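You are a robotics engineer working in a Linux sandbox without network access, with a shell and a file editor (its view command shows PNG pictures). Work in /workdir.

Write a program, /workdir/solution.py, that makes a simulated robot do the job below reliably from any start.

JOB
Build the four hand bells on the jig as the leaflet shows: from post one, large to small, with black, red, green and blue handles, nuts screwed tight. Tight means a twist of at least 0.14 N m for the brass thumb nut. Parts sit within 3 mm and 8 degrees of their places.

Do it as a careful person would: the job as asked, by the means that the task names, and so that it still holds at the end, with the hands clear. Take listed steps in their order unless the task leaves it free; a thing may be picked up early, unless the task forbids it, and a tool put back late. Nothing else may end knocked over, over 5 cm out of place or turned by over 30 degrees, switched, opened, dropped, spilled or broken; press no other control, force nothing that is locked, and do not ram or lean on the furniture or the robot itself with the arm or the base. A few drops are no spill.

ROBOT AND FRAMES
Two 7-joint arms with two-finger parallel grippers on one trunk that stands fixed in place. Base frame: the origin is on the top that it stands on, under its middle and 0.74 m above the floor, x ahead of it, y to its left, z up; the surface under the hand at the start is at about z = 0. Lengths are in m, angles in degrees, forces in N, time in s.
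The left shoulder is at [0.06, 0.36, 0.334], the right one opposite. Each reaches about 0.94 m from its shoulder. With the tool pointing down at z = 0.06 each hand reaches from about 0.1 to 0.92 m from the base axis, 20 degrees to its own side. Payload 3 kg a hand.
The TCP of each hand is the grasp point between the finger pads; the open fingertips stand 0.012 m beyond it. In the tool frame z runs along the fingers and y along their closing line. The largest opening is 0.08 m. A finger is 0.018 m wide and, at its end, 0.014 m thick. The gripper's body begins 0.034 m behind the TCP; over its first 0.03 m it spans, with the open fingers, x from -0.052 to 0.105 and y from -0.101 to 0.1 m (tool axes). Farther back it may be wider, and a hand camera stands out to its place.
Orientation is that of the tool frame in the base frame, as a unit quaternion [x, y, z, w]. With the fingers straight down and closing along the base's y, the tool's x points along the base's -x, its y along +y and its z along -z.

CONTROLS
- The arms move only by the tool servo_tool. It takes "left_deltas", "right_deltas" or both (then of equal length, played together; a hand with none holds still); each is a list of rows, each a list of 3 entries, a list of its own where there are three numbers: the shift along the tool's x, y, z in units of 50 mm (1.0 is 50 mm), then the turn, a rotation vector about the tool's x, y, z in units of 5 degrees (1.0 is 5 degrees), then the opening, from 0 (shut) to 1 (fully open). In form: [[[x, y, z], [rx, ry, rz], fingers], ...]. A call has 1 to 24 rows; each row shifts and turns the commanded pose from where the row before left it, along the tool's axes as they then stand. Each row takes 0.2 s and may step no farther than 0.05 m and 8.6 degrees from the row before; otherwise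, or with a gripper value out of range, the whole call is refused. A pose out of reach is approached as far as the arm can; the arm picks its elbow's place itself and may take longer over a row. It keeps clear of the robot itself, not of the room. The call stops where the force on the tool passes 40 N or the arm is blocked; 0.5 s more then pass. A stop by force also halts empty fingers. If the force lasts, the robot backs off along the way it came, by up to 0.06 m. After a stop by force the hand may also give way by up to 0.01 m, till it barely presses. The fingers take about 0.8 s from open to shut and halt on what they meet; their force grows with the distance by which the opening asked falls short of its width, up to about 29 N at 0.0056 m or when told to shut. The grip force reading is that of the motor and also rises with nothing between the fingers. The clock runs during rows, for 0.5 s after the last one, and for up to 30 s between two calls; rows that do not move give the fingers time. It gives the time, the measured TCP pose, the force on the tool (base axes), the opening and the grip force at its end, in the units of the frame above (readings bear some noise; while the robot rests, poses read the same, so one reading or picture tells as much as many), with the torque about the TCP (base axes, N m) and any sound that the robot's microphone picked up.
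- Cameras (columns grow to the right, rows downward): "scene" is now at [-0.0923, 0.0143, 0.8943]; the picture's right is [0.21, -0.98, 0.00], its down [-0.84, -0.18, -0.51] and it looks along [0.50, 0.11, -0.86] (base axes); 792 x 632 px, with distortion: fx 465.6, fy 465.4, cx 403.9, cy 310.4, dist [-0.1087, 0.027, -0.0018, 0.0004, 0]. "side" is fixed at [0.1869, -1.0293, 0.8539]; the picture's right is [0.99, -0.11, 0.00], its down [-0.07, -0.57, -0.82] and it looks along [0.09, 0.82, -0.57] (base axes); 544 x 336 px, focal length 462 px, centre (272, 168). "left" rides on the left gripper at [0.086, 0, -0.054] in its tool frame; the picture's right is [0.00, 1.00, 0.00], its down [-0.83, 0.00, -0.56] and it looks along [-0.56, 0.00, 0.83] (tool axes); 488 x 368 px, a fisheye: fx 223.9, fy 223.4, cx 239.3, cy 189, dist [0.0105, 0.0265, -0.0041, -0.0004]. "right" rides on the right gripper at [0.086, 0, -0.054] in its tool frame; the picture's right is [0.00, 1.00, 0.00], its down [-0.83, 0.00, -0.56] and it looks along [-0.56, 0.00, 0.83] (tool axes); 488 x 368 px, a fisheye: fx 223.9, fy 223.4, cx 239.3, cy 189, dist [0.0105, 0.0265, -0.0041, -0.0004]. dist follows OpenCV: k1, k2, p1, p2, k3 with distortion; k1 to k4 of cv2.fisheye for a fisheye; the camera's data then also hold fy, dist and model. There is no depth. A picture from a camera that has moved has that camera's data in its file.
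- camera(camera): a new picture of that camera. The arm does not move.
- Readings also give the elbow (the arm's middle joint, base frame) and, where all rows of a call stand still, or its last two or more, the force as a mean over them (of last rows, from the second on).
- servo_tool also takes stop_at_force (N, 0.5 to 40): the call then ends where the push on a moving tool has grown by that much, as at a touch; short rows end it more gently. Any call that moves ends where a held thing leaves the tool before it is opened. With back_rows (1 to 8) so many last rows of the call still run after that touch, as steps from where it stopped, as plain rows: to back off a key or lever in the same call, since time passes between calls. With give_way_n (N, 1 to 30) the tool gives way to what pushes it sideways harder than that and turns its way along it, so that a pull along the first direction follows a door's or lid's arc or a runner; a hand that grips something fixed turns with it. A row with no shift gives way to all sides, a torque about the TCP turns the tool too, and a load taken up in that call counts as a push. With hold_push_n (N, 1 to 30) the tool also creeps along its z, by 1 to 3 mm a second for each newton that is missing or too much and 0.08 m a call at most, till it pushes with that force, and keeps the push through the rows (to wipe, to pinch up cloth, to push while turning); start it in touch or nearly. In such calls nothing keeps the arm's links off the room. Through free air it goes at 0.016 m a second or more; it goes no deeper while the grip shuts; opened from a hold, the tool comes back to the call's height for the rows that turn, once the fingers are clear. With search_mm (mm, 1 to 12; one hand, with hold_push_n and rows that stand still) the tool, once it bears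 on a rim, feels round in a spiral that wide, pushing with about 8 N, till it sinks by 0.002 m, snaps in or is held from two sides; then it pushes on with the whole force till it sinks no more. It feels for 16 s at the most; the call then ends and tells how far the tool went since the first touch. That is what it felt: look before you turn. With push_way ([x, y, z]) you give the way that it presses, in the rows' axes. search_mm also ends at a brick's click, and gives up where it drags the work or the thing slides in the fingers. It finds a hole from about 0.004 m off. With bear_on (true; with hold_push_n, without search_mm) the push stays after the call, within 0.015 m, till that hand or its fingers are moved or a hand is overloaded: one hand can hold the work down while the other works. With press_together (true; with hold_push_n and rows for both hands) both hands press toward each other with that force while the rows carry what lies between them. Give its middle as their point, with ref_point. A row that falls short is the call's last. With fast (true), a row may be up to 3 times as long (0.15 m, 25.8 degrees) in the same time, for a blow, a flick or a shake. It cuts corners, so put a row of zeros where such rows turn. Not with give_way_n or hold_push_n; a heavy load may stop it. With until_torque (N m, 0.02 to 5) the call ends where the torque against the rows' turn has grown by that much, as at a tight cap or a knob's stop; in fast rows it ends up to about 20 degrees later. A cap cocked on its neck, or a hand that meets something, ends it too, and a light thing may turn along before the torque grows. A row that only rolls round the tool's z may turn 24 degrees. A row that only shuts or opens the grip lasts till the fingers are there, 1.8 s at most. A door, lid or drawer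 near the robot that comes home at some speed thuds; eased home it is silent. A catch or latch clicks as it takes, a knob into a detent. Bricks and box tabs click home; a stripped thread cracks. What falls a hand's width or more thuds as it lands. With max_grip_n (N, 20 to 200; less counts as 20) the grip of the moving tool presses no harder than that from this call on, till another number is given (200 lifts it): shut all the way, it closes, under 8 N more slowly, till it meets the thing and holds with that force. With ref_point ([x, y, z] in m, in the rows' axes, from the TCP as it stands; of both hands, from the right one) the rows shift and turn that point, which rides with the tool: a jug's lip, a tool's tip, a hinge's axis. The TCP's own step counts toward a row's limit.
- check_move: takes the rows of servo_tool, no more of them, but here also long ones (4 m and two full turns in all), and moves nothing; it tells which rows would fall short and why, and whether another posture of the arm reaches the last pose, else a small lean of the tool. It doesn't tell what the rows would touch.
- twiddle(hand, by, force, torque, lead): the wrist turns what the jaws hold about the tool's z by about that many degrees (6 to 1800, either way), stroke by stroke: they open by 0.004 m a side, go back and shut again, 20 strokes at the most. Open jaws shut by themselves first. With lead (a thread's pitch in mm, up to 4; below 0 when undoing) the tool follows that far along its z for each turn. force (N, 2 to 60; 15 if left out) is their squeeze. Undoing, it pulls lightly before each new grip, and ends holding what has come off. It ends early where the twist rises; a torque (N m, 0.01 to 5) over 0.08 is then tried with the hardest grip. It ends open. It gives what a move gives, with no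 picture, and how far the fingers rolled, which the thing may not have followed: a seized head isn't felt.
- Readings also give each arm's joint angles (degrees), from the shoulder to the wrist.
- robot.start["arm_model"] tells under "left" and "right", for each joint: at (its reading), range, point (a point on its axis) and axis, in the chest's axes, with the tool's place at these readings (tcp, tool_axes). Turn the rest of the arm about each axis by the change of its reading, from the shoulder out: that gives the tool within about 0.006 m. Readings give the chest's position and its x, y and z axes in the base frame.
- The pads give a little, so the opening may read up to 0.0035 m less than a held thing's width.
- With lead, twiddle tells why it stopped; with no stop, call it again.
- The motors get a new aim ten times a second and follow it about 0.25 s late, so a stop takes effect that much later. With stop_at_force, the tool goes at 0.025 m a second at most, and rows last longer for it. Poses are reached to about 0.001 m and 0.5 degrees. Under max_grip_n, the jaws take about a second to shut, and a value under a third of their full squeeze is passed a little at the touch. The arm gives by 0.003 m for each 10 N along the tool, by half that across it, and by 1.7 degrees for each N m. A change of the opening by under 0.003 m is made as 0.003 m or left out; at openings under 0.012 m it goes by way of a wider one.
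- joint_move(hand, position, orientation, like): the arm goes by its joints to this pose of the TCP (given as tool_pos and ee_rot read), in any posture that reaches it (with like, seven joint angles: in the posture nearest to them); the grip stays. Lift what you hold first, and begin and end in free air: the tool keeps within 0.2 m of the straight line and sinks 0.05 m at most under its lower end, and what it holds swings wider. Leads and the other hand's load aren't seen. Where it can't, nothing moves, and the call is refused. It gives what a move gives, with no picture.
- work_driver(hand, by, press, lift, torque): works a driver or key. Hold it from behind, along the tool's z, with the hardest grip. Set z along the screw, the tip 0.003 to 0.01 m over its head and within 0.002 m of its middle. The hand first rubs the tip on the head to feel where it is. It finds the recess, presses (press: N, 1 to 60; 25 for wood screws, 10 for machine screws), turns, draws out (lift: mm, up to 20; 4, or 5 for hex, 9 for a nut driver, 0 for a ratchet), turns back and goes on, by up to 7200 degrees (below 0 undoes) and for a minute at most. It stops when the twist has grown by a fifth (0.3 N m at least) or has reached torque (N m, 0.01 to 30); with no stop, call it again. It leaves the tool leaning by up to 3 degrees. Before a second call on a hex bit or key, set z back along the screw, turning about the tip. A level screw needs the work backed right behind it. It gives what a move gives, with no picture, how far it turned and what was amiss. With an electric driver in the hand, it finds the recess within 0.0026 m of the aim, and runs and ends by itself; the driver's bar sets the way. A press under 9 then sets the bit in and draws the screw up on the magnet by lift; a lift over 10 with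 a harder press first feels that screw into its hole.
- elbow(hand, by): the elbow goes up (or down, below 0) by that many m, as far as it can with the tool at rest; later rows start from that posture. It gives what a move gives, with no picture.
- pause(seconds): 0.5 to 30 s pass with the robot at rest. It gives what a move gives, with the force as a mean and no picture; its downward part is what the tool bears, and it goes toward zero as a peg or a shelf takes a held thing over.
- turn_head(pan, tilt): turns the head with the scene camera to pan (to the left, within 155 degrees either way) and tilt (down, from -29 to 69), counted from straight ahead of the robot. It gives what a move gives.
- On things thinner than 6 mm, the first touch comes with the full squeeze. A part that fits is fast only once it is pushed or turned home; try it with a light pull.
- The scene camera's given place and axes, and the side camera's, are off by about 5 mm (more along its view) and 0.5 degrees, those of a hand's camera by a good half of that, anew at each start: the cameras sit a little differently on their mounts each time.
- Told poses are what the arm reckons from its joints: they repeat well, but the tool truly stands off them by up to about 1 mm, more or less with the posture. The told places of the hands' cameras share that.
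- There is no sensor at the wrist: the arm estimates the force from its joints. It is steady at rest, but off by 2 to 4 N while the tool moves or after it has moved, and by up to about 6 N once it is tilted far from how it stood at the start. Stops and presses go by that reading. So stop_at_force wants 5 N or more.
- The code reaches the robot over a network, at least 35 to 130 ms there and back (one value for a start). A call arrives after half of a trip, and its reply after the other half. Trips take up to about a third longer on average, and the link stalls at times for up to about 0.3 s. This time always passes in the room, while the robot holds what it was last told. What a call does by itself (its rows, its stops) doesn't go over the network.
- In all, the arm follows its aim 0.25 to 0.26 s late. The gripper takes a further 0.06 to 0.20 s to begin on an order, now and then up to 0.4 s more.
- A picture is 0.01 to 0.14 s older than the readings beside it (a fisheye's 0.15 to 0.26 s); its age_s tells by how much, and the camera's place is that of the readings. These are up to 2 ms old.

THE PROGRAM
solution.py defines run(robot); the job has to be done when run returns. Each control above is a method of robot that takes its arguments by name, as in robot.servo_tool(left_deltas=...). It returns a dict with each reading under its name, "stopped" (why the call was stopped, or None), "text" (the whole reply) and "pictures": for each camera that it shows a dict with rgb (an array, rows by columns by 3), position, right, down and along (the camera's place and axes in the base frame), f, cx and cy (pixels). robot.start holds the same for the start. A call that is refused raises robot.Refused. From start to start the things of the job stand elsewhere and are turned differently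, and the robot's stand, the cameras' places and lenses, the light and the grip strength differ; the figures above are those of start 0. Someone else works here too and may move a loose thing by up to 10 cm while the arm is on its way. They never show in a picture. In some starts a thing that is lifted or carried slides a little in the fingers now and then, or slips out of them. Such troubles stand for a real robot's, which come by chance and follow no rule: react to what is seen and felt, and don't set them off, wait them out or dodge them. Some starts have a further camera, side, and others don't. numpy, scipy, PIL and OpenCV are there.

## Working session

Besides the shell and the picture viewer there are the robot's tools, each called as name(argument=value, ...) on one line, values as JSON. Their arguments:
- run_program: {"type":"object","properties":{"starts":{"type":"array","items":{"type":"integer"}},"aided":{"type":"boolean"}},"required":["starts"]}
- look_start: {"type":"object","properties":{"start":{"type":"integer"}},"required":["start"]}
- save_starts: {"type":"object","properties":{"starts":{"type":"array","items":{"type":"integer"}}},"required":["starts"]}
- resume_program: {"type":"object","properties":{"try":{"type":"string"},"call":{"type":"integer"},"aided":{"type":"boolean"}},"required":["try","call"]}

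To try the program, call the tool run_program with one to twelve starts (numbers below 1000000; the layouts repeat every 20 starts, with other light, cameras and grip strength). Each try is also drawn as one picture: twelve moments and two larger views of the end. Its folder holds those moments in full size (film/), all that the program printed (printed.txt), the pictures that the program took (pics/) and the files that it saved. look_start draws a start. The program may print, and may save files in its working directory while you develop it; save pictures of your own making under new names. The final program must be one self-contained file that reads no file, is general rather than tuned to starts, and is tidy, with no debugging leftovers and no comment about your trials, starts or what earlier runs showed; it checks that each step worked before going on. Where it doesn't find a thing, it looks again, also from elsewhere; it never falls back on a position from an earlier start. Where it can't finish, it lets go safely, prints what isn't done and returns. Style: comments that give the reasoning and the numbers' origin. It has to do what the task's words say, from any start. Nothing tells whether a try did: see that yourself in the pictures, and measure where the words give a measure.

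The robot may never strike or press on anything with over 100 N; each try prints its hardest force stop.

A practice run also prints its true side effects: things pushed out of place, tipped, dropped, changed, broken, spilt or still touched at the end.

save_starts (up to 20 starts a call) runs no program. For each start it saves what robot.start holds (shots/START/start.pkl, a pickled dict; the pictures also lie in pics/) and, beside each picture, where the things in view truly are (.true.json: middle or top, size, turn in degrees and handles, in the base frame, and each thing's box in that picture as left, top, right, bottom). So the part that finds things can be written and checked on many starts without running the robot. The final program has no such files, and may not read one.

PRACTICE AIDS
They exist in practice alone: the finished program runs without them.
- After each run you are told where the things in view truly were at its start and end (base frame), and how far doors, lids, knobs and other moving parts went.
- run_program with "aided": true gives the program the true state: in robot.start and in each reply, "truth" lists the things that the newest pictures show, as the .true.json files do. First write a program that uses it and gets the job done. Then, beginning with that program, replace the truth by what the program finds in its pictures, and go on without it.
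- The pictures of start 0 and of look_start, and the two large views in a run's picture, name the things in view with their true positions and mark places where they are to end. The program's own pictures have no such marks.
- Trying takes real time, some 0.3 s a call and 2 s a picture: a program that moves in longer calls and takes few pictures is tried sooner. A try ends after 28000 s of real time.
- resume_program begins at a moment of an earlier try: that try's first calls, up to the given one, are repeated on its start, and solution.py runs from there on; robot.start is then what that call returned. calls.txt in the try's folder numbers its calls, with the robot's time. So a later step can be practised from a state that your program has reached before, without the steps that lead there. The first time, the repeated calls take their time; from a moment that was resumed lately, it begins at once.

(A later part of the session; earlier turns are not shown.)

```bash
cd /workdir/dev; cat p4_see.py
```

```text
# ------------------------------------------------------------------------------ finding things

CLUTTER_CELL = 0.02
FAIR_FIT = 0.3
SEARCH_HALF = 0.2  # parts are looked for this far around the middle of an overview


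def ramp(values, low, high):
    return np.clip((values - low) / (high - low), 0, 1)


def likeness(view, colour):
    """How much each pixel looks like a material, from 0 to 1. The bounds lie midway between the
    material's tint (see View.tint) and that of whatever on the table looks most like it."""
    if colour not in view.likenesses:
        red, blue, light = np.moveaxis(view.tint, 2, 0)

        def close_to(red_there, blue_there, reach):
            return ramp(np.hypot(red - red_there, blue - blue_there), reach, reach / 2)

        rule = {
            "wood": lambda: ramp(red - blue, -0.09, -0.03) * ramp(abs(red), 0.3, 0.2),
            "jig": lambda: close_to(-0.17, 0.25, 0.13) * ramp(light, -1.0, -0.8),
            "felt": lambda: close_to(-0.22, 0.5, 0.25),
            "card": lambda: close_to(-0.06, 0.055, 0.07),
            "brass": lambda: ramp(-blue - 0.8 * abs(red - 0.02), 0.08, 0.24),
            "copper": lambda: ramp(red + 0.5 * np.minimum(blue + 0.1, 0), 0.12, 0.22) * ramp(red, 0.55, 0.45),
            "steel": lambda: close_to(-0.08, 0.16, 0.2) * ramp(blue - red, 0.07, 0.15),
            # The lamp's glare on a handle's top turns black to grey and red to pink.
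            "black": lambda: ramp(light, -0.35, -0.75) * close_to(-0.07, 0.1, 0.22),
            "red": lambda: ramp(red + np.minimum(blue + 0.05, 0), 0.25, 0.4),
            "green": lambda: ramp(-red, 0.22, 0.36) * ramp(-blue, -0.1, 0),
            "blue": lambda: ramp(blue, 0.3, 0.45) * ramp(-red, 0.05, 0.15),
        }[colour]
        view.likenesses[colour] = (rule() * view.clear).astype(np.float32)
    return view.likenesses[colour]


def find_frame(view, colour, size, z, around, reach):
    """The rectangle that has the most of a colour inside and wood around it, or None. The bar is
    low, since the robot's own shoulder can hide half of a tray from the head."""
    pitch = 4 * MM
    grid = level_grid(at(around, z), reach + 0.2, pitch)
    coloured, wooden = (view.sample(likeness(view, name), grid) for name in (colour, "wood"))
    coloured *= grid[..., 0] > STAND_FRONT
    offsets = level_grid(np.zeros(3), 0.2, pitch)
    best, frame = 0.2, None
    for yaw in range(-90, 90, 2):
        beyond = np.maximum(abs(offsets @ heading(yaw)) - size[0] / 2, abs(offsets @ heading(yaw + 90)) - size[1] / 2)
        inside, outside = (cv2.matchTemplate(image, np.float32(mask / mask.sum()), cv2.TM_CCORR) for image, mask in (
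            (coloured, beyond < -RIM_WIDTH), (1 + wooden - coloured, (beyond > -RIM_WIDTH) & (beyond < 0.012))))
        _, score, _, (column, row) = cv2.minMaxLoc(inside * outside)
        if score > best:
            best, frame = score, Frame(at(grid[row + len(offsets) // 2, column + len(offsets) // 2], 0), yaw, *size)
    return frame


def refit_frame(views, frame, outline, reach):
    """Moves and turns a frame till its outline lies on the edges. Also returns their strength."""
    for turns, pitch, reach in ((np.arange(-4, 4.1, 1), 1.5 * MM, reach), (np.arange(-0.6, 0.61, 0.2), 0.5 * MM, 1.5 * MM)):
        shifts = level_grid(np.zeros(3), reach, pitch).reshape(-1, 3)
        strength = np.array([np.mean([edge_strength(view, outline(replace(frame, yaw=frame.yaw + turn)), shifts)
                                      for view in views], 0) for turn in turns])
        turn, shift = np.unravel_index(strength.argmax(), strength.shape)
        frame = replace(frame, centre=frame.centre + shifts[shift], yaw=frame.yaw + turns[turn])
    return frame, strength.max()


def digit_contrast(view, jig):
    """How much the four places of the digits stand out on the long side of the jig that faces a view."""
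    side = np.sign((view.eye - jig.centre) @ heading(jig.yaw + 90))

    def light(along):
        spots = [jig.point(along + a * MM, side * jig.width / 2, z * MM) for a in range(-4, 5) for z in range(5, 15)]
        return view.sample(view.tint[..., 2].copy(), np.array(spots)).mean()

    places = (np.arange(4) - 1.5) * POST_SPACING
    return np.median([light(place) - (light(place - 0.015) + light(place + 0.015)) / 2 for place in places])


def find_tray(views, colour, size, fittings, around):
    """A tray near a place, with its length toward the end that has the fittings, and the strength
    of its edges."""
    roughs = [rough for view in views if (rough := find_frame(view, colour, size, TRAY_FLOOR, around, 0.15))]
    if not roughs:
        return None, 0.0
    # The trays are nearly square, so only the edges tell their length from their width.
    tray, strength = max((refit_frame(views, replace(rough, yaw=rough.yaw + turn), tray_outline, 9 * MM)
                          for rough in roughs for turn in (0, 90)), key=lambda result: result[1])

    def floor_showing(frame):
        spots = np.array([circle(frame.point(*place, TRAY_FLOOR + 4 * MM), 1.5 * MM, 8)[0] for place in fittings])
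        return np.median(np.mean([view.sample(likeness(view, colour), spots) for view in views], (0, 2)))

    return min(tray, tray.reversed(), key=floor_showing), strength


def find_clutter(view, fixtures):
    """Cells of the table (middle and height) that are covered by something large. One picture tells
    no heights, so each patch is taken to rise steeply from its near edge: as high as the leaflet if it
    runs on to the wall, else as high as a heaped cloth."""
    pitch = 4 * MM
    # Nearer than x = 0.38 the robot's own arms fill the head's picture, and beyond 0.7 the wall does.
    grid = level_grid(np.array([0.38 + 0.8, 0.15, 0]), 0.8, pitch)[:, :round(0.32 / pitch)]
    covered = view.sample(view.clear - np.maximum(likeness(view, "wood"), likeness(view, "card") * (view.tint[..., 2] > 0.1)), grid) > 0.5
    for fixture in fixtures:
        covered &= ~fixture.holds(grid, 0.015)
    # Small parts drop out, and then the gaps that pale paper leaves are filled.
    for operation, size in ((cv2.MORPH_CLOSE, 0.012), (cv2.MORPH_OPEN, 0.05), (cv2.MORPH_CLOSE, 0.08)):
        covered = cv2.morphologyEx(np.uint8(covered), operation, disc(size / pitch))
    heights = np.minimum(LEAFLET_SLOPE * (np.cumsum(covered, 1) * pitch + CLUTTER_CELL / 2), np.where(covered[:, -1:], LEAFLET_TOP, CLOTH_TOP)) * covered
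    # The head sees the leaflet's top up to 0.05 to the side of where it is.
    beside = ndimage.maximum_filter1d(heights, round(0.1 / pitch), axis=0)
    heights = np.where(beside > CLOTH_TOP, beside, heights)
    step = round(CLUTTER_CELL / pitch)
    cells = np.dstack([grid[..., :2], heights])[::step, ::step]
    return cells[cells[..., 2] > 0]


def fit_standing(views, shape, base, reach):
    """A part standing near `base`, and the strength of its edges."""
    shift, strength = fit_shift([(view, shape.outline(view, base)) for view in views], reach)
    return Part(shape, base + shift, UP), strength


def silhouette(part, eye, origin, half, pitch):
    """The part's mask on the level grid around `origin`, as cast from a camera's place."""
    hoops = part.hoops()
    flat = eye + (hoops - eye) * (eye[2] - origin[2]) / (eye[2] - hoops[..., 2:])
    cells = ((flat - origin)[..., :2] / pitch + half) * 16
    mask = np.zeros((2 * half + 1, 2 * half + 1), np.uint8)
    for pair in zip(cells, cells[1:]):
        cv2.fillConvexPoly(mask, cv2.convexHull(np.vstack(pair).round().astype(np.int32)), 1, shift=4)
    return mask.astype(np.float32)


def lying(shape, middle, floor, yaw, lean=0):
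    """A part on its side on a flat floor, or with its top raised by `lean` from there."""
    part = Part(shape, middle - shape.height / 2 * UP, UP).turned_to(heading(yaw) + math.tan(math.radians(lean) - shape.dip) * UP)
    return part.moved((floor - part.hoops()[..., 2].min()) * UP)


def disc(diameter):
    size = 2 * round(diameter / 2) + 1
    return cv2.getStructuringElement(cv2.MORPH_ELLIPSE, (size, size))


def colour_map(view, colour, grid):
    """A colour's likeness on a level grid, with gaps of up to 6 mm (highlights, bores) filled in."""
    pitch = grid[0, 1, 0] - grid[0, 0, 0]
    return cv2.morphologyEx(view.sample(likeness(view, colour), grid), cv2.MORPH_CLOSE, disc(6 * MM / pitch))


def edge_layers(slope_x, slope_y, weight):
    """Edges as vectors at twice their angle. The product of two such is positive where the edges
    run alike, whichever side is the lighter, and averages to nothing over a pattern."""
    doubled = ((slope_x + 1j * slope_y) ** 2).sum(2)
    doubled *= weight / (abs(doubled) + 1e-12)
    return doubled.real, doubled.imag


def evidence(view, colour, grid):
    """A view's colour and edges on a level grid. What is hidden counts as half coloured."""
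    clear = view.sample(view.clear, grid)
    slopes = np.stack([view.sample(slopes, grid) for slopes in view.slopes], -1)
    along_x, along_y = ((slopes * step[:, :, None]).sum(3) for step in np.gradient(view.pixels(grid), axis=(1, 0)))
    sharpness = np.tanh(np.linalg.norm(slopes, axis=(2, 3)) / 0.3) * clear
    return np.float32(np.dstack([colour_map(view, colour, grid) + (1 - clear) / 2, *edge_layers(along_x, along_y, sharpness)]))


def template(inside, pitch):
    """Weights for `evidence` that score a silhouette: half by the colour's share inside it less that
    in a 3 mm band around it, and half by the edges along its rim. A perfect fit would score 1."""
    band = cv2.dilate(inside, disc(6 * MM / pitch)) - inside
    along_y, along_x = np.gradient(inside[..., None], axis=(0, 1))
    rim = np.hypot(along_x, along_y)[..., 0]
    return np.float32(np.dstack([inside / inside.sum() - band / band.sum(), *edge_layers(along_x, along_y, rim / rim.sum())]) / 2)


class Matcher:
    """Scores poses of a part near `first`, each at its best level shift of up to `reach`."""

    def __init__(self, views, first, reach):
        size = max(first.shape.height, 2 * first.shape.radius)
        self.views, self.origin = views, first.middle
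        self.pitch = 1 * MM if size > 0.03 else 0.5 * MM
        self.half, self.slack = round((0.8 * size + 0.01) / self.pitch), round(reach / self.pitch)
        grid = level_grid(self.origin, (self.half + self.slack) * self.pitch, self.pitch)
        self.layers = [evidence(view, first.shape.colour, grid) for view in views]

    def scores(self, part):
        """The fit at each shift."""
        masks = (silhouette(part, view.eye, self.origin, self.half, self.pitch) for view in self.views)
        return np.mean([cv2.matchTemplate(layers, template(mask, self.pitch), cv2.TM_CCORR) for layers, mask in zip(self.layers, masks)], 0)

    def best(self, parts):
        """The best of several poses and its fit."""
        results = []
        for part in parts:
            part = part.moved(at(self.origin - part.middle, 0))
            _, fit, _, (column, row) = cv2.minMaxLoc(self.scores(part))
            results.append((part.moved(np.array([column - self.slack, row - self.slack, 0]) * self.pitch), fit))
        return max(results, key=lambda result: result[1])


def fit_lying(views, guess, floor):
    """The way of lying on the floor near a guess that fits best, and that fit."""
    part = guess
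    for turns, reach in ((range(0, 360, 20), 10 * MM), (range(-12, 13, 2), 3 * MM)):
        poses = [lying(part.shape, part.middle, floor, bearing(part.axis) + turn) for turn in turns]
        part, fit = Matcher(views, poses[0], reach).best(poses)
    return part, fit


def fit_propped(views, part):
    """Tilts, turns and raises a part for as long as it fits better: it may lean on something."""
    fit = 0.0
    for step in (1, 0.5, 0.25):
        matcher, gained = Matcher(views, part, 8 * MM), True
        while gained:
            across = unit(np.cross(part.axis, UP + 0.01))
            tilts = min(0.3, 0.015 / part.shape.height) * step * np.array([across, np.cross(across, part.axis)])
            near = [pose for sign in (-1, 1) for pose in (part.moved(sign * step * 6 * MM * UP), *map(part.turned_to, part.axis + sign * tilts))]
            best, best_fit = matcher.best([part] + [pose for pose in near if -3 * MM < pose.hoops()[..., 2].min() < HOLDER_TOP])
            part, fit, gained = best, best_fit, best_fit > fit + 0.002
    return part, fit


def fit_flat(views, guess, table):
    """The pose on the flat floor near a guess that fits best, standing or lying, and its fit."""
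    for _ in range(2):
        floor = table.floor_under(guess.middle)
        results = [fit_lying(views, guess, floor)]
        if guess.shape is not FALLEN_ROD:
            standing = Part(guess.shape, at(guess.middle, floor), UP)
            results.append(Matcher(views, standing, 10 * MM).best([standing]))
        guess, fit = max(results, key=lambda result: result[1])
        # Near a rim, the guess may have been on the wrong side of it.
        if table.floor_under(guess.middle) == floor:
            return guess, fit
    return guess, 0.0


def fit_pose(views, guess, table, thorough):
    """The pose of a part near a guess, and its fit. A thorough fit also tries poses that lean on
    something, and takes one if it is clearly better than any on the flat floor."""
    flat, fit = fit_flat(views, guess, table)
    if not thorough or fit > 2 * FAIR_FIT or (fit < 0.4 * FAIR_FIT and guess.upright):
        return flat, fit
    floor = table.floor_under(flat.middle)
    side = fit_lying(views, flat, floor)[0]
    starts = [Part(flat.shape, at(flat.middle, floor), UP) if guess.upright else guess,
              *(lying(flat.shape, side.middle, floor, bearing(side.axis) + turn, lean) for turn, lean in ((0, 0), (0, 22), (180, 0)))]
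    propped, propped_fit = max((fit_propped(views, start) for start in starts), key=lambda result: result[1])
    flat, fit = max((flat, fit), fit_flat(views, propped, table), key=lambda result: result[1])
    return (propped, propped_fit) if propped_fit > fit + 0.06 and not propped.upright else (flat, fit)


def peaks(score, grid, least, spacing):
    """The points of a grid where a score peaks, the highest first."""
    top = (score > least) & (score == ndimage.maximum_filter(score, round(spacing / (grid[0, 1, 0] - grid[0, 0, 0]))))
    return grid[top][np.argsort(-score[top])][:24]


def colour_spots(views, shape, z, centre):
    """Places where the views agree on about as much of a part's colour as the part has."""
    pitch = 1.5 * MM
    grid = level_grid(at(centre, z), SEARCH_HALF, pitch)
    amount = sum(colour_map(view, shape.colour, grid) for view in views)
    amount /= np.maximum(1, sum(view.sample(view.clear, grid) for view in views))
    # A surround that has the colour too marks something larger than the part.
    near, around = (cv2.GaussianBlur(amount, (0, 0), share * shape.radius / pitch) for share in (0.6, 2))
    return peaks(near - around, grid, 0.25, 2 * shape.radius)


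def bore_spots(views, z, centre):
    """Places where the views agree on a dark hole in a lighter ring. That finds a standing
    ferrule even where its top mirrors the lamp and shows no colour."""
    grid = level_grid(at(centre, z), SEARCH_HALF, 1 * MM)
    depths = []
    for view in views:
        light = cv2.GaussianBlur(view.sample(view.tint[..., 2].copy(), grid), (0, 0), 1)
        ring = np.zeros((13, 13), np.uint8)
        cv2.circle(ring, (6, 6), 6, 1)
        depths.append(np.where(view.sample(view.clear, grid) > 0.5, cv2.erode(light, ring) - light, np.nan))
    return peaks(np.nan_to_num(np.fmin.reduce(depths)), grid, 0.08, 0.016)


def least_fit(shape):
    """A true part's fit is above this, and a false one's below. Thin steel shows least."""
    return 0.8 * FAIR_FIT if shape is FALLEN_ROD else FAIR_FIT


def distinct(found, table):
    """The parts with a fair fit, the best first and one for each place. A piece of a large part can
    pass for a ferrule, so those have the last claim."""
    ALL[:] = found
    parts = []
    for part, fit in sorted(found, key=lambda result: (result[0].shape is FERRULE, -result[1])):
        if fit > least_fit(part.shape) and table.is_open(part.middle) and not any(part.overlaps(other) for other in parts):
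            parts.append(part)
    return parts


def find_parts(views, shapes, wanted, centre, table):
    """The loose parts of these shapes around a place, the clearest first. `table` is the Bench."""
    found = []

    def places(spots):
        return [at(spot, table.floor_under(spot)) for spot in spots if table.is_open(spot)]

    cups = [shape for shape in CUPS if shape in shapes]
    if cups:
        # A standing cup's skirt mirrors the felt, so only its dome has colour, and only edges tell its size.
        spots = places(colour_spots(views, cups[-1], 0.035, centre))
        fits = [[fit_standing(views, shape, spot, 7 * MM) for shape in cups] for spot in spots]
        fits = [row if max(fit for _, fit in row) > 0.6 else [fit_pose(views, Part(shape, spot, UP), table, True) for shape in cups]
                for spot, row in zip(spots, fits)]
        strengths = np.array([[fit for _, fit in row] for row in fits]).reshape(-1, len(cups))
        found += [fits[row][column] for row, column in zip(*linear_sum_assignment(-strengths))]
    if FERRULE in shapes:
        for spot in places(bore_spots(views, 0.014, centre)):
            part, strength = fit_standing(views, FERRULE, spot, 3 * MM)
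            top = circle(part.top, 6 * MM)[0]
            # Handles have a bore too, and a nut's knurls can look like one.
            others = max(np.mean([view.sample(likeness(view, other.colour), top) for view in views]) for other in (NUT, *HANDLES))
            coppery = max(view.sample(np.maximum(likeness(view, "copper"), ramp(view.tint[..., 2], 0.2, 0.4)), top).mean() for view in views)
            if strength > 0.4 and others < 0.25 < coppery:
                found.append((part, strength))
    for shape in (NUT, *HANDLES, FERRULE):
        for z in ((0.015, 0.045) if shape in HANDLES else (0.015,)) if shape in shapes else ():
            for spot in places(colour_spots(views, shape, z, centre)):
                if all(apart(spot, part.middle) > 0.012 or part.shape is not shape or fit < 1.3 * FAIR_FIT for part, fit in found):
                    found.append(fit_pose(views, Part(shape, spot, UP), table, shape is wanted))
    return distinct(found, table)


ALL = []
def socket_covered(views, top):
    """Whether a rod's collar covers the socket of a post or holder. An empty socket has under a
    quarter of the table's brightness, and a collar over a half."""
    light = np.mean([view.sample(view.tint[..., 2].copy(), circle(top, 3 * MM, 12)[0]) for view in views])
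    log("socket", light)
    return light > math.log(0.38)


def find_rods(views, tray):
    """The rods that stand in the tray's holders."""
    rods = [fit_standing(views, ROD, tray.point(*place, HOLDER_TOP), 4 * MM)[0] for place in HOLDERS]
    return [rod for rod in rods if socket_covered(views, rod.base)
            and fit_shift([(view, shaft_outline(view, rod.top, 0.05)) for view in views], 1 * MM)[1] > 0.22]


def find_fallen_rods(views, table):
    """The rods that lie about or lean on something, the clearest first. Two views agree on so thin a
    thing only at its true height, so each view is searched alone, and its offers are fitted in both."""
    yaws, found = np.arange(0, 360, 5), []
    for view, lean in product(views, (0, 25, 50)):
        poses = [lying(FALLEN_ROD, view.eye, TRAY_FLOOR, yaw, lean) for yaw in yaws]
        matcher = Matcher([view], poses[0], SEARCH_HALF)
        scores = np.array([matcher.scores(pose) for pose in poses])
        # The best direction at each place rides along as the grid's third entry.
        grid = np.dstack([level_grid(view.eye, SEARCH_HALF, matcher.pitch)[..., :2], yaws[scores.argmax(0)]])
        for *spot, yaw in peaks(scores.max(0), grid, 0.7 * FAIR_FIT, 0.04)[:3]:
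            if table.is_open(spot := at(spot, 0)):
                found.append(fit_pose(views, lying(FALLEN_ROD, spot, table.floor_under(spot), yaw, lean), table, True))
    return distinct(found, table)


def fit_shank(view, base):
    """Where the shank of a held, hanging rod ends, near `base`; how it is turned; and the strength of its edges."""
    ahead = bearing(base - view.eye)
    offsets = np.array(list(product(np.arange(-3, 3.1, 1), np.arange(-1.5, 1.6, 0.3), np.arange(-6, 6.1, 0.4)))) * MM
    shifts = offsets @ [heading(ahead), heading(ahead + 90), UP]
    yaws = np.arange(0, 90, 3)
    strength = np.array([edge_strength(view, shank_outline(view, base, yaw), shifts) for yaw in yaws])
    yaw, shift = np.unravel_index(strength.argmax(), strength.shape)
    return base + shifts[shift], yaws[yaw], strength.max()


def fit_tip(view, parts, tip):
    """The shift from `tip` to where a view shows the tip of a rod that carries these parts, and the
    strength of the edges. All of the parts together are not misled by a highlight; but the rod may
    lean a little, so the last millimetre is left to what lies nearest to its tip."""
    outlines = [part.shape.outline(view, at(tip, part.base[2])) for part in parts if part.shape is not ROD or len(parts) == 1]
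    shaft = shaft_outline(view, tip, ROD_TIP - (parts[-1].top[2] if len(parts) > 1 else CUP_TOP))
    shift, strength = fit_shift([(view, joined(*outlines, shaft))], 6 * MM)
    nearest = outlines[-1], shaft, shaft_outline(view, tip, 8 * MM)
    return shift + fit_shift([(view, (points + shift, tangents)) for points, tangents in nearest], 1 * MM)[0], strength


def recognise(view, part, reach):
    """The standing part as a close view shows it, up to `reach` from where it is expected, or None."""
    seen, strength = fit_standing([view], part.shape, part.base, reach)
    if part.shape is ROD:
        log("recognise", part, seen, strength)
        return seen if socket_covered([view], seen.base) and strength > 0.25 else None
    crown = seen.base + 0.8 * part.shape.height * UP
    share = view.sample(likeness(view, part.shape.colour), level_grid(crown, 0.5 * part.shape.radius, 1 * MM)).mean()
    log("recognise", part, seen, strength, share)
    # Bright metal may mirror away its colour, but then its edges are sharp.
    return seen if strength > 0.3 and (share > 0.25 or (part.shape is FERRULE and strength > 0.6)) else None
```

```bash
cd /workdir/dev; cat p5_plan.py p6_bench.py
```

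```text
# ------------------------------------------------------------------------ keeping the hand clear

def block(centre, top, radius=0.0, yaw=0.0, length=0.0, width=0.0):
    """An obstacle: all that lies under `top` and within `radius` of a level rectangle."""
    return [*centre[:2], *heading(yaw)[:2], length / 2, width / 2, radius, top]


def part_blocks(part):
    blocks = []
    sin, cos = abs(part.axis[2]), math.hypot(*part.axis[:2])
    for (low, low_radius), (high, high_radius) in zip(part.shape.profile, part.shape.profile[1:]):
        middle, radius = part.base + part.axis * (low + high) / 2, max(low_radius, high_radius)
        top = middle[2] + sin * (high - low) / 2 + cos * radius
        blocks.append(block(middle, top, sin * radius, bearing(part.axis), cos * (high - low), 2 * (1 - sin) * radius))
    return blocks


def rim_blocks(frame, top=RIM_TOP):
    length, width = frame.length - RIM_WIDTH, frame.width - RIM_WIDTH
    return [block(frame.point(side * along / 2, side * across / 2, 0), top, RIM_WIDTH / 2, frame.yaw, length - along, width - across)
            for side in (-1, 1) for along, across in ((length, 0), (0, width))]


# The arm that is not at work is parked pointing away from the job. A shoulder is 0.26 wide across
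# its arm but only 0.12 along it, so this leaves the other hand the most room.
PARK_YAW, PARK_REACH = {"left": 115, "right": -115}, 0.6
POLE = (-0.01, 0)
# The robot itself: the head's pole with its foot and bracket, and the arms' bases and shoulders.
ROBOT_BLOCKS = [block(POLE, 1.0, 0.04), block([0, 0], 0.1, 0.06), block([0.02, 0], 0.11, 0, 0, 0.12, 0.05),
                *(block(shoulder, 0.14, 0.085) for shoulder in SHOULDER.values()),
                *(block(SHOULDER[side], 0.45, 0.065, yaw + 90, 0.14) for side, yaw in PARK_YAW.items())]
WALL = block([0.72 + 0.5, 0], 1.0, 0, 0, 1.0, 4.0)  # it stands at x = 0.74 behind the table


def clearance(points, blocks):
    """The least distance from points to blocks, or 5 cm if it is more; negative inside one."""
    x, y, cos, sin, half_length, half_width, radius, top = blocks.T
    middle = points.mean(0)
    reach = np.linalg.norm(points - middle, axis=1).max() + 0.05
    near = (np.hypot(x - middle[0], y - middle[1]) < reach + half_length + half_width + radius) & (top > points[:, 2].min() - 0.05)
    x, y, cos, sin, half_length, half_width, radius, top = blocks[near].T
    dx, dy = points[:, :1] - x, points[:, 1:2] - y
    beside = np.hypot(np.maximum(abs(dx * cos + dy * sin) - half_length, 0), np.maximum(abs(dy * cos - dx * sin) - half_width, 0))
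    return np.maximum(beside - radius, points[:, 2:] - top).min(initial=0.05)


def elbow_room(spot, blocks):
    """A bonus, as a length, for a spot far from what is taller than a rim: the palm is long and low."""
    return 0.3 * clearance(circle(at(spot, 0), 0.06)[0], blocks[blocks[:, -1] > 0.025])


def veil(view, blocks, trust):
    """Lessens the weight of the pixels that show these blocks."""
    ring = circle(np.zeros(3), 1, 32)[0][1::2]
    weight = np.ones_like(view.clear)
    for x, y, cos, sin, half_length, half_width, radius, top in blocks:
        corners = np.sign(ring) * [half_length, half_width, 0] + (radius + 1.5 * MM) * ring
        foot = polygon([x, y, 0] + corners @ [[cos, sin, 0], [-sin, cos, 0], UP], 0.01)[0]
        for loop in view.pixels(foot + np.linspace(0, top, 2 + round(top / (3 * MM)))[:, None, None] * UP):
            cv2.fillPoly(weight, [loop.round().astype(np.int32)], trust)
    view.clear *= weight


def box_points(xs, ys, zs, spacing):
    """Points on the faces of a box; its bounds and their spacing are in mm."""
    steps = [np.linspace(low, high, 1 + math.ceil(abs(high - low) / spacing)) for low, high in (xs, ys, zs)]
    grid = np.stack(np.meshgrid(*steps, indexing="ij"), -1) * MM
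    inside = np.zeros(grid.shape[:3], bool)
    inside[1:-1, 1:-1, 1:-1] = True
    return grid[~inside]


FINGERTIP, FINGER_HALF_WIDTH = 0.012, 0.009
# The hand behind its fingers, in tool axes, as measured in pictures: the palm, the box on its
# back, the camera with its bracket, and the wrist.
HAND_BODY = np.vstack([box_points((-20, 20), (-103, 103), (-60, -34), 10), box_points((-30, 30), (-103, 103), (-100, -60), 20),
                       box_points((-52, -26), (-16, 16), (-80, -38), 10), box_points((20, 70), (-16, 16), (-80, -57), 10),
                       box_points((80, 92), (-16, 16), (-80, -45), 10), box_points((92, 105), (-16, 16), (-80, -60), 10),
                       box_points((44, 88), (-30, 30), (-160, -120), 20),
                       *(circle(-z * UP, radius, 24)[0] for z, radius in ((0.1, 0.045), (0.14, 0.05), (0.2, 0.06), (0.29, 0.05)))])


@cache
def finger_points(width, opening):
    """The room that the fingers need to close from an opening to a width. They thicken upward."""
    one = np.vstack([box_points((-9, 9), (width / MM / 2, opening / MM / 2 + thickness), zs, 3.5)
                     for zs, thickness in (((-5, 12), 14), ((-13, -5), 20), ((-34, -13), 26))])
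    return np.vstack([one, one * [1, -1, 1]])


def finger_drop(pitch):
    """How far the fingers' lowest corner hangs under the TCP."""
    return FINGERTIP * math.cos(math.radians(pitch)) + FINGER_HALF_WIDTH * abs(math.sin(math.radians(pitch)))


def reach_merit(grip):
    """How easily an arm reaches a pose from the travel height; -inf if it cannot."""
    if grip.point[2] > TRAVEL_Z:
        return -math.inf
    return rounded_reach_merit(grip.side, tuple(grip.point.round(2)), round(grip.yaw) % 360, round(grip.pitch))


@cache
def rounded_reach_merit(side, point, yaw, pitch):
    axes, merit = hand_axes(yaw, pitch), 25
    # The arm is folded most where its wrist passes the shoulder's height.
    for z in (point[2], max(point[2], SHOULDER[side][2] + HAND_LENGTH * axes[2, 2]), TRAVEL_Z):
        merit = min(merit, best_posture(side, at(point, z), axes)[1])
        if merit == -math.inf:
            return merit
    # An arm that reaches across the robot has to pass the head's pole: their radii add up to 0.11.
    gap = min(apart(link, POLE) for link in np.linspace(SHOULDER[side], point - HAND_LENGTH * axes[:, 2], 20))
    return merit - 2000 * max(0, 0.16 - gap) if gap > 0.125 else -math.inf


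def room_merit(point, axes, width, opening, blocks):
    """How much room the hand has at a pose; -inf if it has none. The fingers' places are known to
    a millimetre or two, the rest of the hand and what it passes only to several."""
    fingers = clearance(point + finger_points(width, opening) @ axes.T, blocks)
    if fingers <= 0:
        return -math.inf
    body = point + HAND_BODY @ axes.T
    rest = min(clearance(body, blocks), body[:, 2].min() - TRAY_FLOOR)
    return 40 * min(fingers / (5 * MM), 1) + 40 * min(rest / (20 * MM), 1) if rest > 4 * MM else -math.inf


@dataclass(eq=False)
class Grip:
    """A way of holding a part: the TCP's pose, the part's width there and the opening to come in with."""
    side: str
    point: np.ndarray
    yaw: float
    pitch: float
    width: float
    opening: float
    merit: float = 0.0
    rights: bool = False  # whether a lying part can be stood up from this grip

    @property
    def axes(self):
        return hand_axes(self.yaw, self.pitch)


def best_of(options, blocks, wanted=lambda grip: True):
    """The grip with the most merit, to which reach and room are added; None if none will do."""
    reachable = [replace(grip, merit=grip.merit + reach_merit(grip)) for grip in options]
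    best = None
    for grip in sorted(reachable, key=lambda grip: -grip.merit):
        bar = best.merit if best else -math.inf
        if grip.merit + 80 <= bar or grip.merit == -math.inf:
            break
        grip.merit += room_merit(grip.point, grip.axes, grip.width, grip.opening, blocks)
        if grip.merit > bar and wanted(grip):
            best = grip
    return best
# ------------------------------------------------------------------ what is known of the table

TRAYS = {"felt": (CUP_TRAY_SIZE, HOLDERS), "card": (SMALL_TRAY_SIZE, PEGS)}
SMALL_PARTS = [FERRULE, *HANDLES, NUT]


def nearer_side(point):
    return min(SHOULDER, key=lambda side: apart(point, SHOULDER[side]))


def tray_of(shape):
    return "card" if shape in SMALL_PARTS else "felt"


class Bench:
    """The two arms and all that the cameras have shown so far."""

    def __init__(self, robot):
        self.robot = robot
        self.arms = {side: Arm(robot, side) for side in SHOULDER}
        self.jig, self.trays, self.clutter = None, {}, np.zeros((0, 3))
        # The parts last seen in and around each tray, and those that were found or put elsewhere.
        self.loose = {place: [] for place in (*TRAYS, "astray")}
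        self.bells = [[] for _ in range(4)]  # the parts on each post
        self.failed_parts = []  # one entry for each time that a loose part could not be picked up
        self.failed_grips = []  # likewise for the poses of a hand that led to nothing
        self.lost_at = {}  # for a shape: where such a part last slipped from the fingers

    def fittings(self):
        """The blocks of the trays' rims, holders and pegs, and of the jig's edges and posts."""
        jig, cup_tray, small_tray = self.jig, self.trays["felt"], self.trays["card"]
        return [*rim_blocks(cup_tray), *rim_blocks(small_tray), *rim_blocks(jig, PLATE_TOP),
                *(block(post_top(jig, index), POST_TOP, 0, jig.yaw, POST_WIDTH, POST_WIDTH) for index in range(4)),
                *(block(cup_tray.point(*place, 0), HOLDER_TOP, 0, cup_tray.yaw, HOLDER_WIDTH, HOLDER_WIDTH) for place in HOLDERS),
                *(block(small_tray.point(*place, 0), PEG_TOP, 2.5 * MM) for place in PEGS)]

    def blocks(self, spare=()):
        """Everything that the hand has to miss, but for the parts in `spare`."""
        blocks = [*ROBOT_BLOCKS, WALL, *self.fittings(), block(self.jig.centre, PLATE_TOP, 0, self.jig.yaw, *JIG_SIZE)]
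        blocks += [block(cell, cell[2], CLUTTER_CELL / 2) for cell in self.clutter]
        for parts in (*self.loose.values(), *self.bells):
            blocks += [piece for part in parts if all(part is not other for other in spare) for piece in part_blocks(part)]
        return np.array(blocks)

    def masked(self, views, shape=None):
        """Views for finding a loose part: without the bells, and for a rod with less trust in the
        fittings, whose long edges look like one."""
        views = [View(view.picture, view.mount) for view in views]
        for view in views:
            veil(view, [piece for bell in self.bells for part in bell for piece in part_blocks(part)], 0)
            veil(view, self.fittings() if shape is FALLEN_ROD else [], 0.5)
        return views

    def floor_under(self, point):
        """The height that a loose part rests at."""
        if self.jig.holds(point):
            return PLATE_TOP
        return TRAY_FLOOR if any(tray.holds(point, -RIM_WIDTH / 2) for tray in self.trays.values()) else 0.0

    def is_open(self, point):
        """Whether a loose part can be at a point: not within the clutter, the robot or the jig's posts.
        Seven cells of the clutter lie around a point inside it, and about half as many at its edge."""
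        in_clutter = (np.linalg.norm(self.clutter[:, :2] - point[:2], axis=1) < 1.5 * CLUTTER_CELL).sum() > 5
        on_post = any(apart(point, post_top(self.jig, index)) < POST_WIDTH for index in range(4))
        return not in_clutter and not on_post and clearance(at(point, 0)[None], np.array([*ROBOT_BLOCKS, WALL])) >= 0

    def untried(self, grip):
        """The grip, with less merit if one like it has failed."""
        alike = sum(apart(grip.point, old.point) < 0.012 and abs(wrap(grip.yaw - old.yaw, 180)) < 25 for old in self.failed_grips)
        return replace(grip, merit=grip.merit - 60 * alike)

    def park(self, arm):
        """Swings an arm back, clear of the other arm and of the head's view."""
        if not arm.parked:
            yaw = PARK_YAW[arm.side]
            arm.go(at(SHOULDER[arm.side] + PARK_REACH * heading(yaw), TRAVEL_Z), hand_axes(yaw))
            arm.parked = True

    def take(self, side):
        """One arm works at a time, while the other is parked."""
        for arm in self.arms.values():
            if arm.side != side:
                self.park(arm)
        self.arms[side].parked = False
        return self.arms[side]

    def views_of(self, target, distance, ways, sides=tuple(SHOULDER)):
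        """Yields a picture of a place for each way (yaw, lean) of seeing it that an open hand can get to."""
        for yaw, lean in ways:
            options = []
            for side, turn, pitch in product(sides, range(-60, 61, 15), range(0, 46, 9)):
                point, _ = viewpoint(target, distance, yaw + turn, lean, pitch)
                # The optical axis leans 34 degrees at pitch 0; the lower part of the picture shows the hand.
                off_centre = abs(lean + pitch - 25)
                options.append(self.untried(Grip(side, point, yaw + turn, pitch, FULL_OPENING, FULL_OPENING,
                                                 -abs(turn) - 2 * off_centre - 20 * self.arms[side].parked)))
            if pose := best_of(options, self.blocks()):
                arm = self.take(pose.side)
                arm.opening = FULL_OPENING
                try:
                    arm.go(pose.point, pose.axes)
                except Short:
                    self.failed_grips.append(pose)
                else:
                    yield arm.look()

    def overview(self, centre, distance=0.28):
        """Two pictures from above, from places apart, so that heights show and highlights move."""
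        side = nearer_side(centre)
        radial = bearing(centre - SHOULDER[side])
        views = [view for way in (-1, 1) for view in self.views_of(
            at(centre + way * 0.04 * heading(radial + 90), 0), distance, [(radial + way * 25, 0)], [side])]
        if not views:
            raise Trouble(f"no hand gets a view of {np.round(centre, 2)}")
        return views

    def look_from_head(self):
        """Finds the jig, the trays and the clutter roughly, to about a centimetre."""
        for arm in self.arms.values():
            arm.move(np.array([min(arm.point[0], TRAVEL_X), arm.point[1], TRAVEL_Z]))
            self.park(arm)
        for pan, tilt in ((10, 66), (25, 60), (-10, 60)):
            self.robot.turn_head(pan=pan, tilt=tilt)
            time.sleep(0.3)
            view = View(self.robot.camera(camera="scene")["pictures"]["scene"])
            middle = np.array([0.35, 0.1, 0])
            jig = find_frame(view, "jig", JIG_SIZE, PLATE_TOP, middle, 0.6)
            trays = {colour: find_frame(view, colour, size, TRAY_FLOOR, middle, 0.6) for colour, (size, _) in TRAYS.items()}
            if jig and all(trays.values()):
                self.jig, self.trays, self.clutter = jig, trays, find_clutter(view, [jig, *trays.values()])
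                return
        raise Trouble("the jig and its two trays are not in sight")

    def calibrate(self, colour):
        """Looks a tray over with the nearer hand, and finds how that hand's camera is mounted."""
        side = nearer_side(self.trays[colour].centre)
        arm, views = self.arms[side], []
        for distance in (0.34, 0.28, 0.31, 0.26):
            aimed_at = self.trays[colour].centre
            views += self.overview(aimed_at, distance)
            arm.mount, sharpness = fit_mount(views)
            latest = [View(view.picture, arm.mount) for view in views[-2:]]
            found = self.refit_tray(colour, latest) and apart(self.trays[colour].centre, aimed_at) < 0.03
            log("calibrate", sharpness, found)
            if found and len(views) > 2 and sharpness > 0.6:
                self.stock(colour, latest)
                return
        raise Trouble(f"the {side} camera does not show the tray and its own fingers clearly")

    def refit_tray(self, colour, views):
        """Notes where views show a tray. Returns whether they do."""
        tray, strength = find_tray(views, colour, *TRAYS[colour], self.trays[colour].centre)
        log("tray", strength)
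        if strength > 0.3:
            self.trays[colour] = tray
        return strength > 0.3

    def read_jig(self):
        """Looks at both long sides of the jig. The digits are on one, and run from left to right."""
        for distance in (0.19, 0.22):
            yaws = self.jig.yaw + 90, self.jig.yaw - 90
            views = [view for yaw in yaws for view in self.views_of(
                at(self.jig.centre - self.jig.width / 2 * heading(yaw), 0.012), distance, [(yaw, 30)])]
            if len(views) < 2:
                continue
            self.jig, strength = refit_frame(views, self.jig, jig_outline, 0.018)
            contrasts = [digit_contrast(view, self.jig) for view in views]
            if strength > 0.35 and abs(contrasts[0] - contrasts[1]) > 0.12:
                if contrasts[1] > contrasts[0]:
                    self.jig = self.jig.reversed()
                return
        raise Trouble("the digits on the jig cannot be made out")

    def stock(self, colour, views, wanted=None):
        """Notes the parts that views show in and around a tray."""
        tray, placed = self.trays[colour], [part.shape for bell in self.bells for part in bell]
        shapes = [shape for shape in (CUPS if colour == "felt" else SMALL_PARTS)
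                  if placed.count(shape) < (4 if shape in (FERRULE, NUT) else 1)]
        self.loose[colour] = find_parts(self.masked(views), shapes, wanted, tray.centre, self)
        if colour == "felt":
            self.loose[colour] += find_rods(views, tray)
        self.loose["astray"] = [part for part in self.loose["astray"] if part.shape is FALLEN_ROD or (
            apart(part.middle, tray.centre) > 0.15 and not any(map(part.overlaps, self.loose[colour])))]

    def forget(self, part):
        """Strikes a part off the lists, under whichever sighting of it."""
        self.loose = {place: [other for other in parts if not (other.shape is part.shape and other.overlaps(part))]
                      for place, parts in self.loose.items()}

    def note(self, part):
        self.forget(part)
        self.loose["astray"].append(part)

    def strays(self, shape, place):
        """The parts of a shape around a place that have not been seen by their tray."""
        views = self.overview(place, 0.26)
        known = [part for parts in self.loose.values() for part in parts]
        if shape is ROD:
            # A collar cannot lie inside another part.
            return [rod for rod in find_fallen_rods(self.masked(views, FALLEN_ROD), self)
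                    if not any(apart(rod.base + SHANK_LENGTH * rod.axis, other.middle) < other.shape.radius + 5 * MM
                               or (other.shape is FALLEN_ROD and rod.overlaps(other)) for other in known)]
        return [part for part in find_parts(self.masked(views), [shape], shape, place, self)
                if not any(map(part.overlaps, known))]

    def sightings(self, shape):
        """Yields lists of the loose parts of a shape: first those by their tray, then any others on the table."""
        colour = tray_of(shape)
        views = self.overview(self.trays[colour].centre)
        self.refit_tray(colour, views)
        self.stock(colour, views, shape)
        yield [part for part in self.loose[colour] if part.shape is shape]
        yield [part for part in self.loose["astray"] if part.shape.name == shape.name]
        home = self.lost_at.get(shape.name, self.trays[colour].centre)
        low, high = sorted(tray.centre[1] for tray in self.trays.values())
        places = [np.array([x, y, 0]) for x in (0.24, 0.46) for y in np.linspace(low - 0.2, high + 0.2, 6)]
        for place in [home] + sorted(places, key=lambda place: apart(place, home)):
            try:
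                parts = self.strays(shape, place)
            except Trouble as trouble:
                print(trouble)
            else:
                self.loose["astray"] += parts
                yield parts

    def look_closely(self, part):
        """A loose part as three near views show it, or None if they do not."""
        radial = bearing(part.middle - SHOULDER[nearer_side(part.middle)])
        views = list(self.views_of(part.middle, 0.17, [(radial, 0), (radial + 90, 28), (radial - 90, 28)]))
        seen, fit = fit_pose(self.masked(views, part.shape), part, self, True) if views else (part, 0)
        log("closely", len(views), part, seen, fit)
        self.forget(part)
        if fit < least_fit(part.shape) or not self.is_open(seen.middle):
            return None
        self.note(seen)
        return seen

    def failures_at(self, part):
        return sum(apart(part.middle, old.middle) < 0.008 and old.shape is part.shape for old in self.failed_parts)
```

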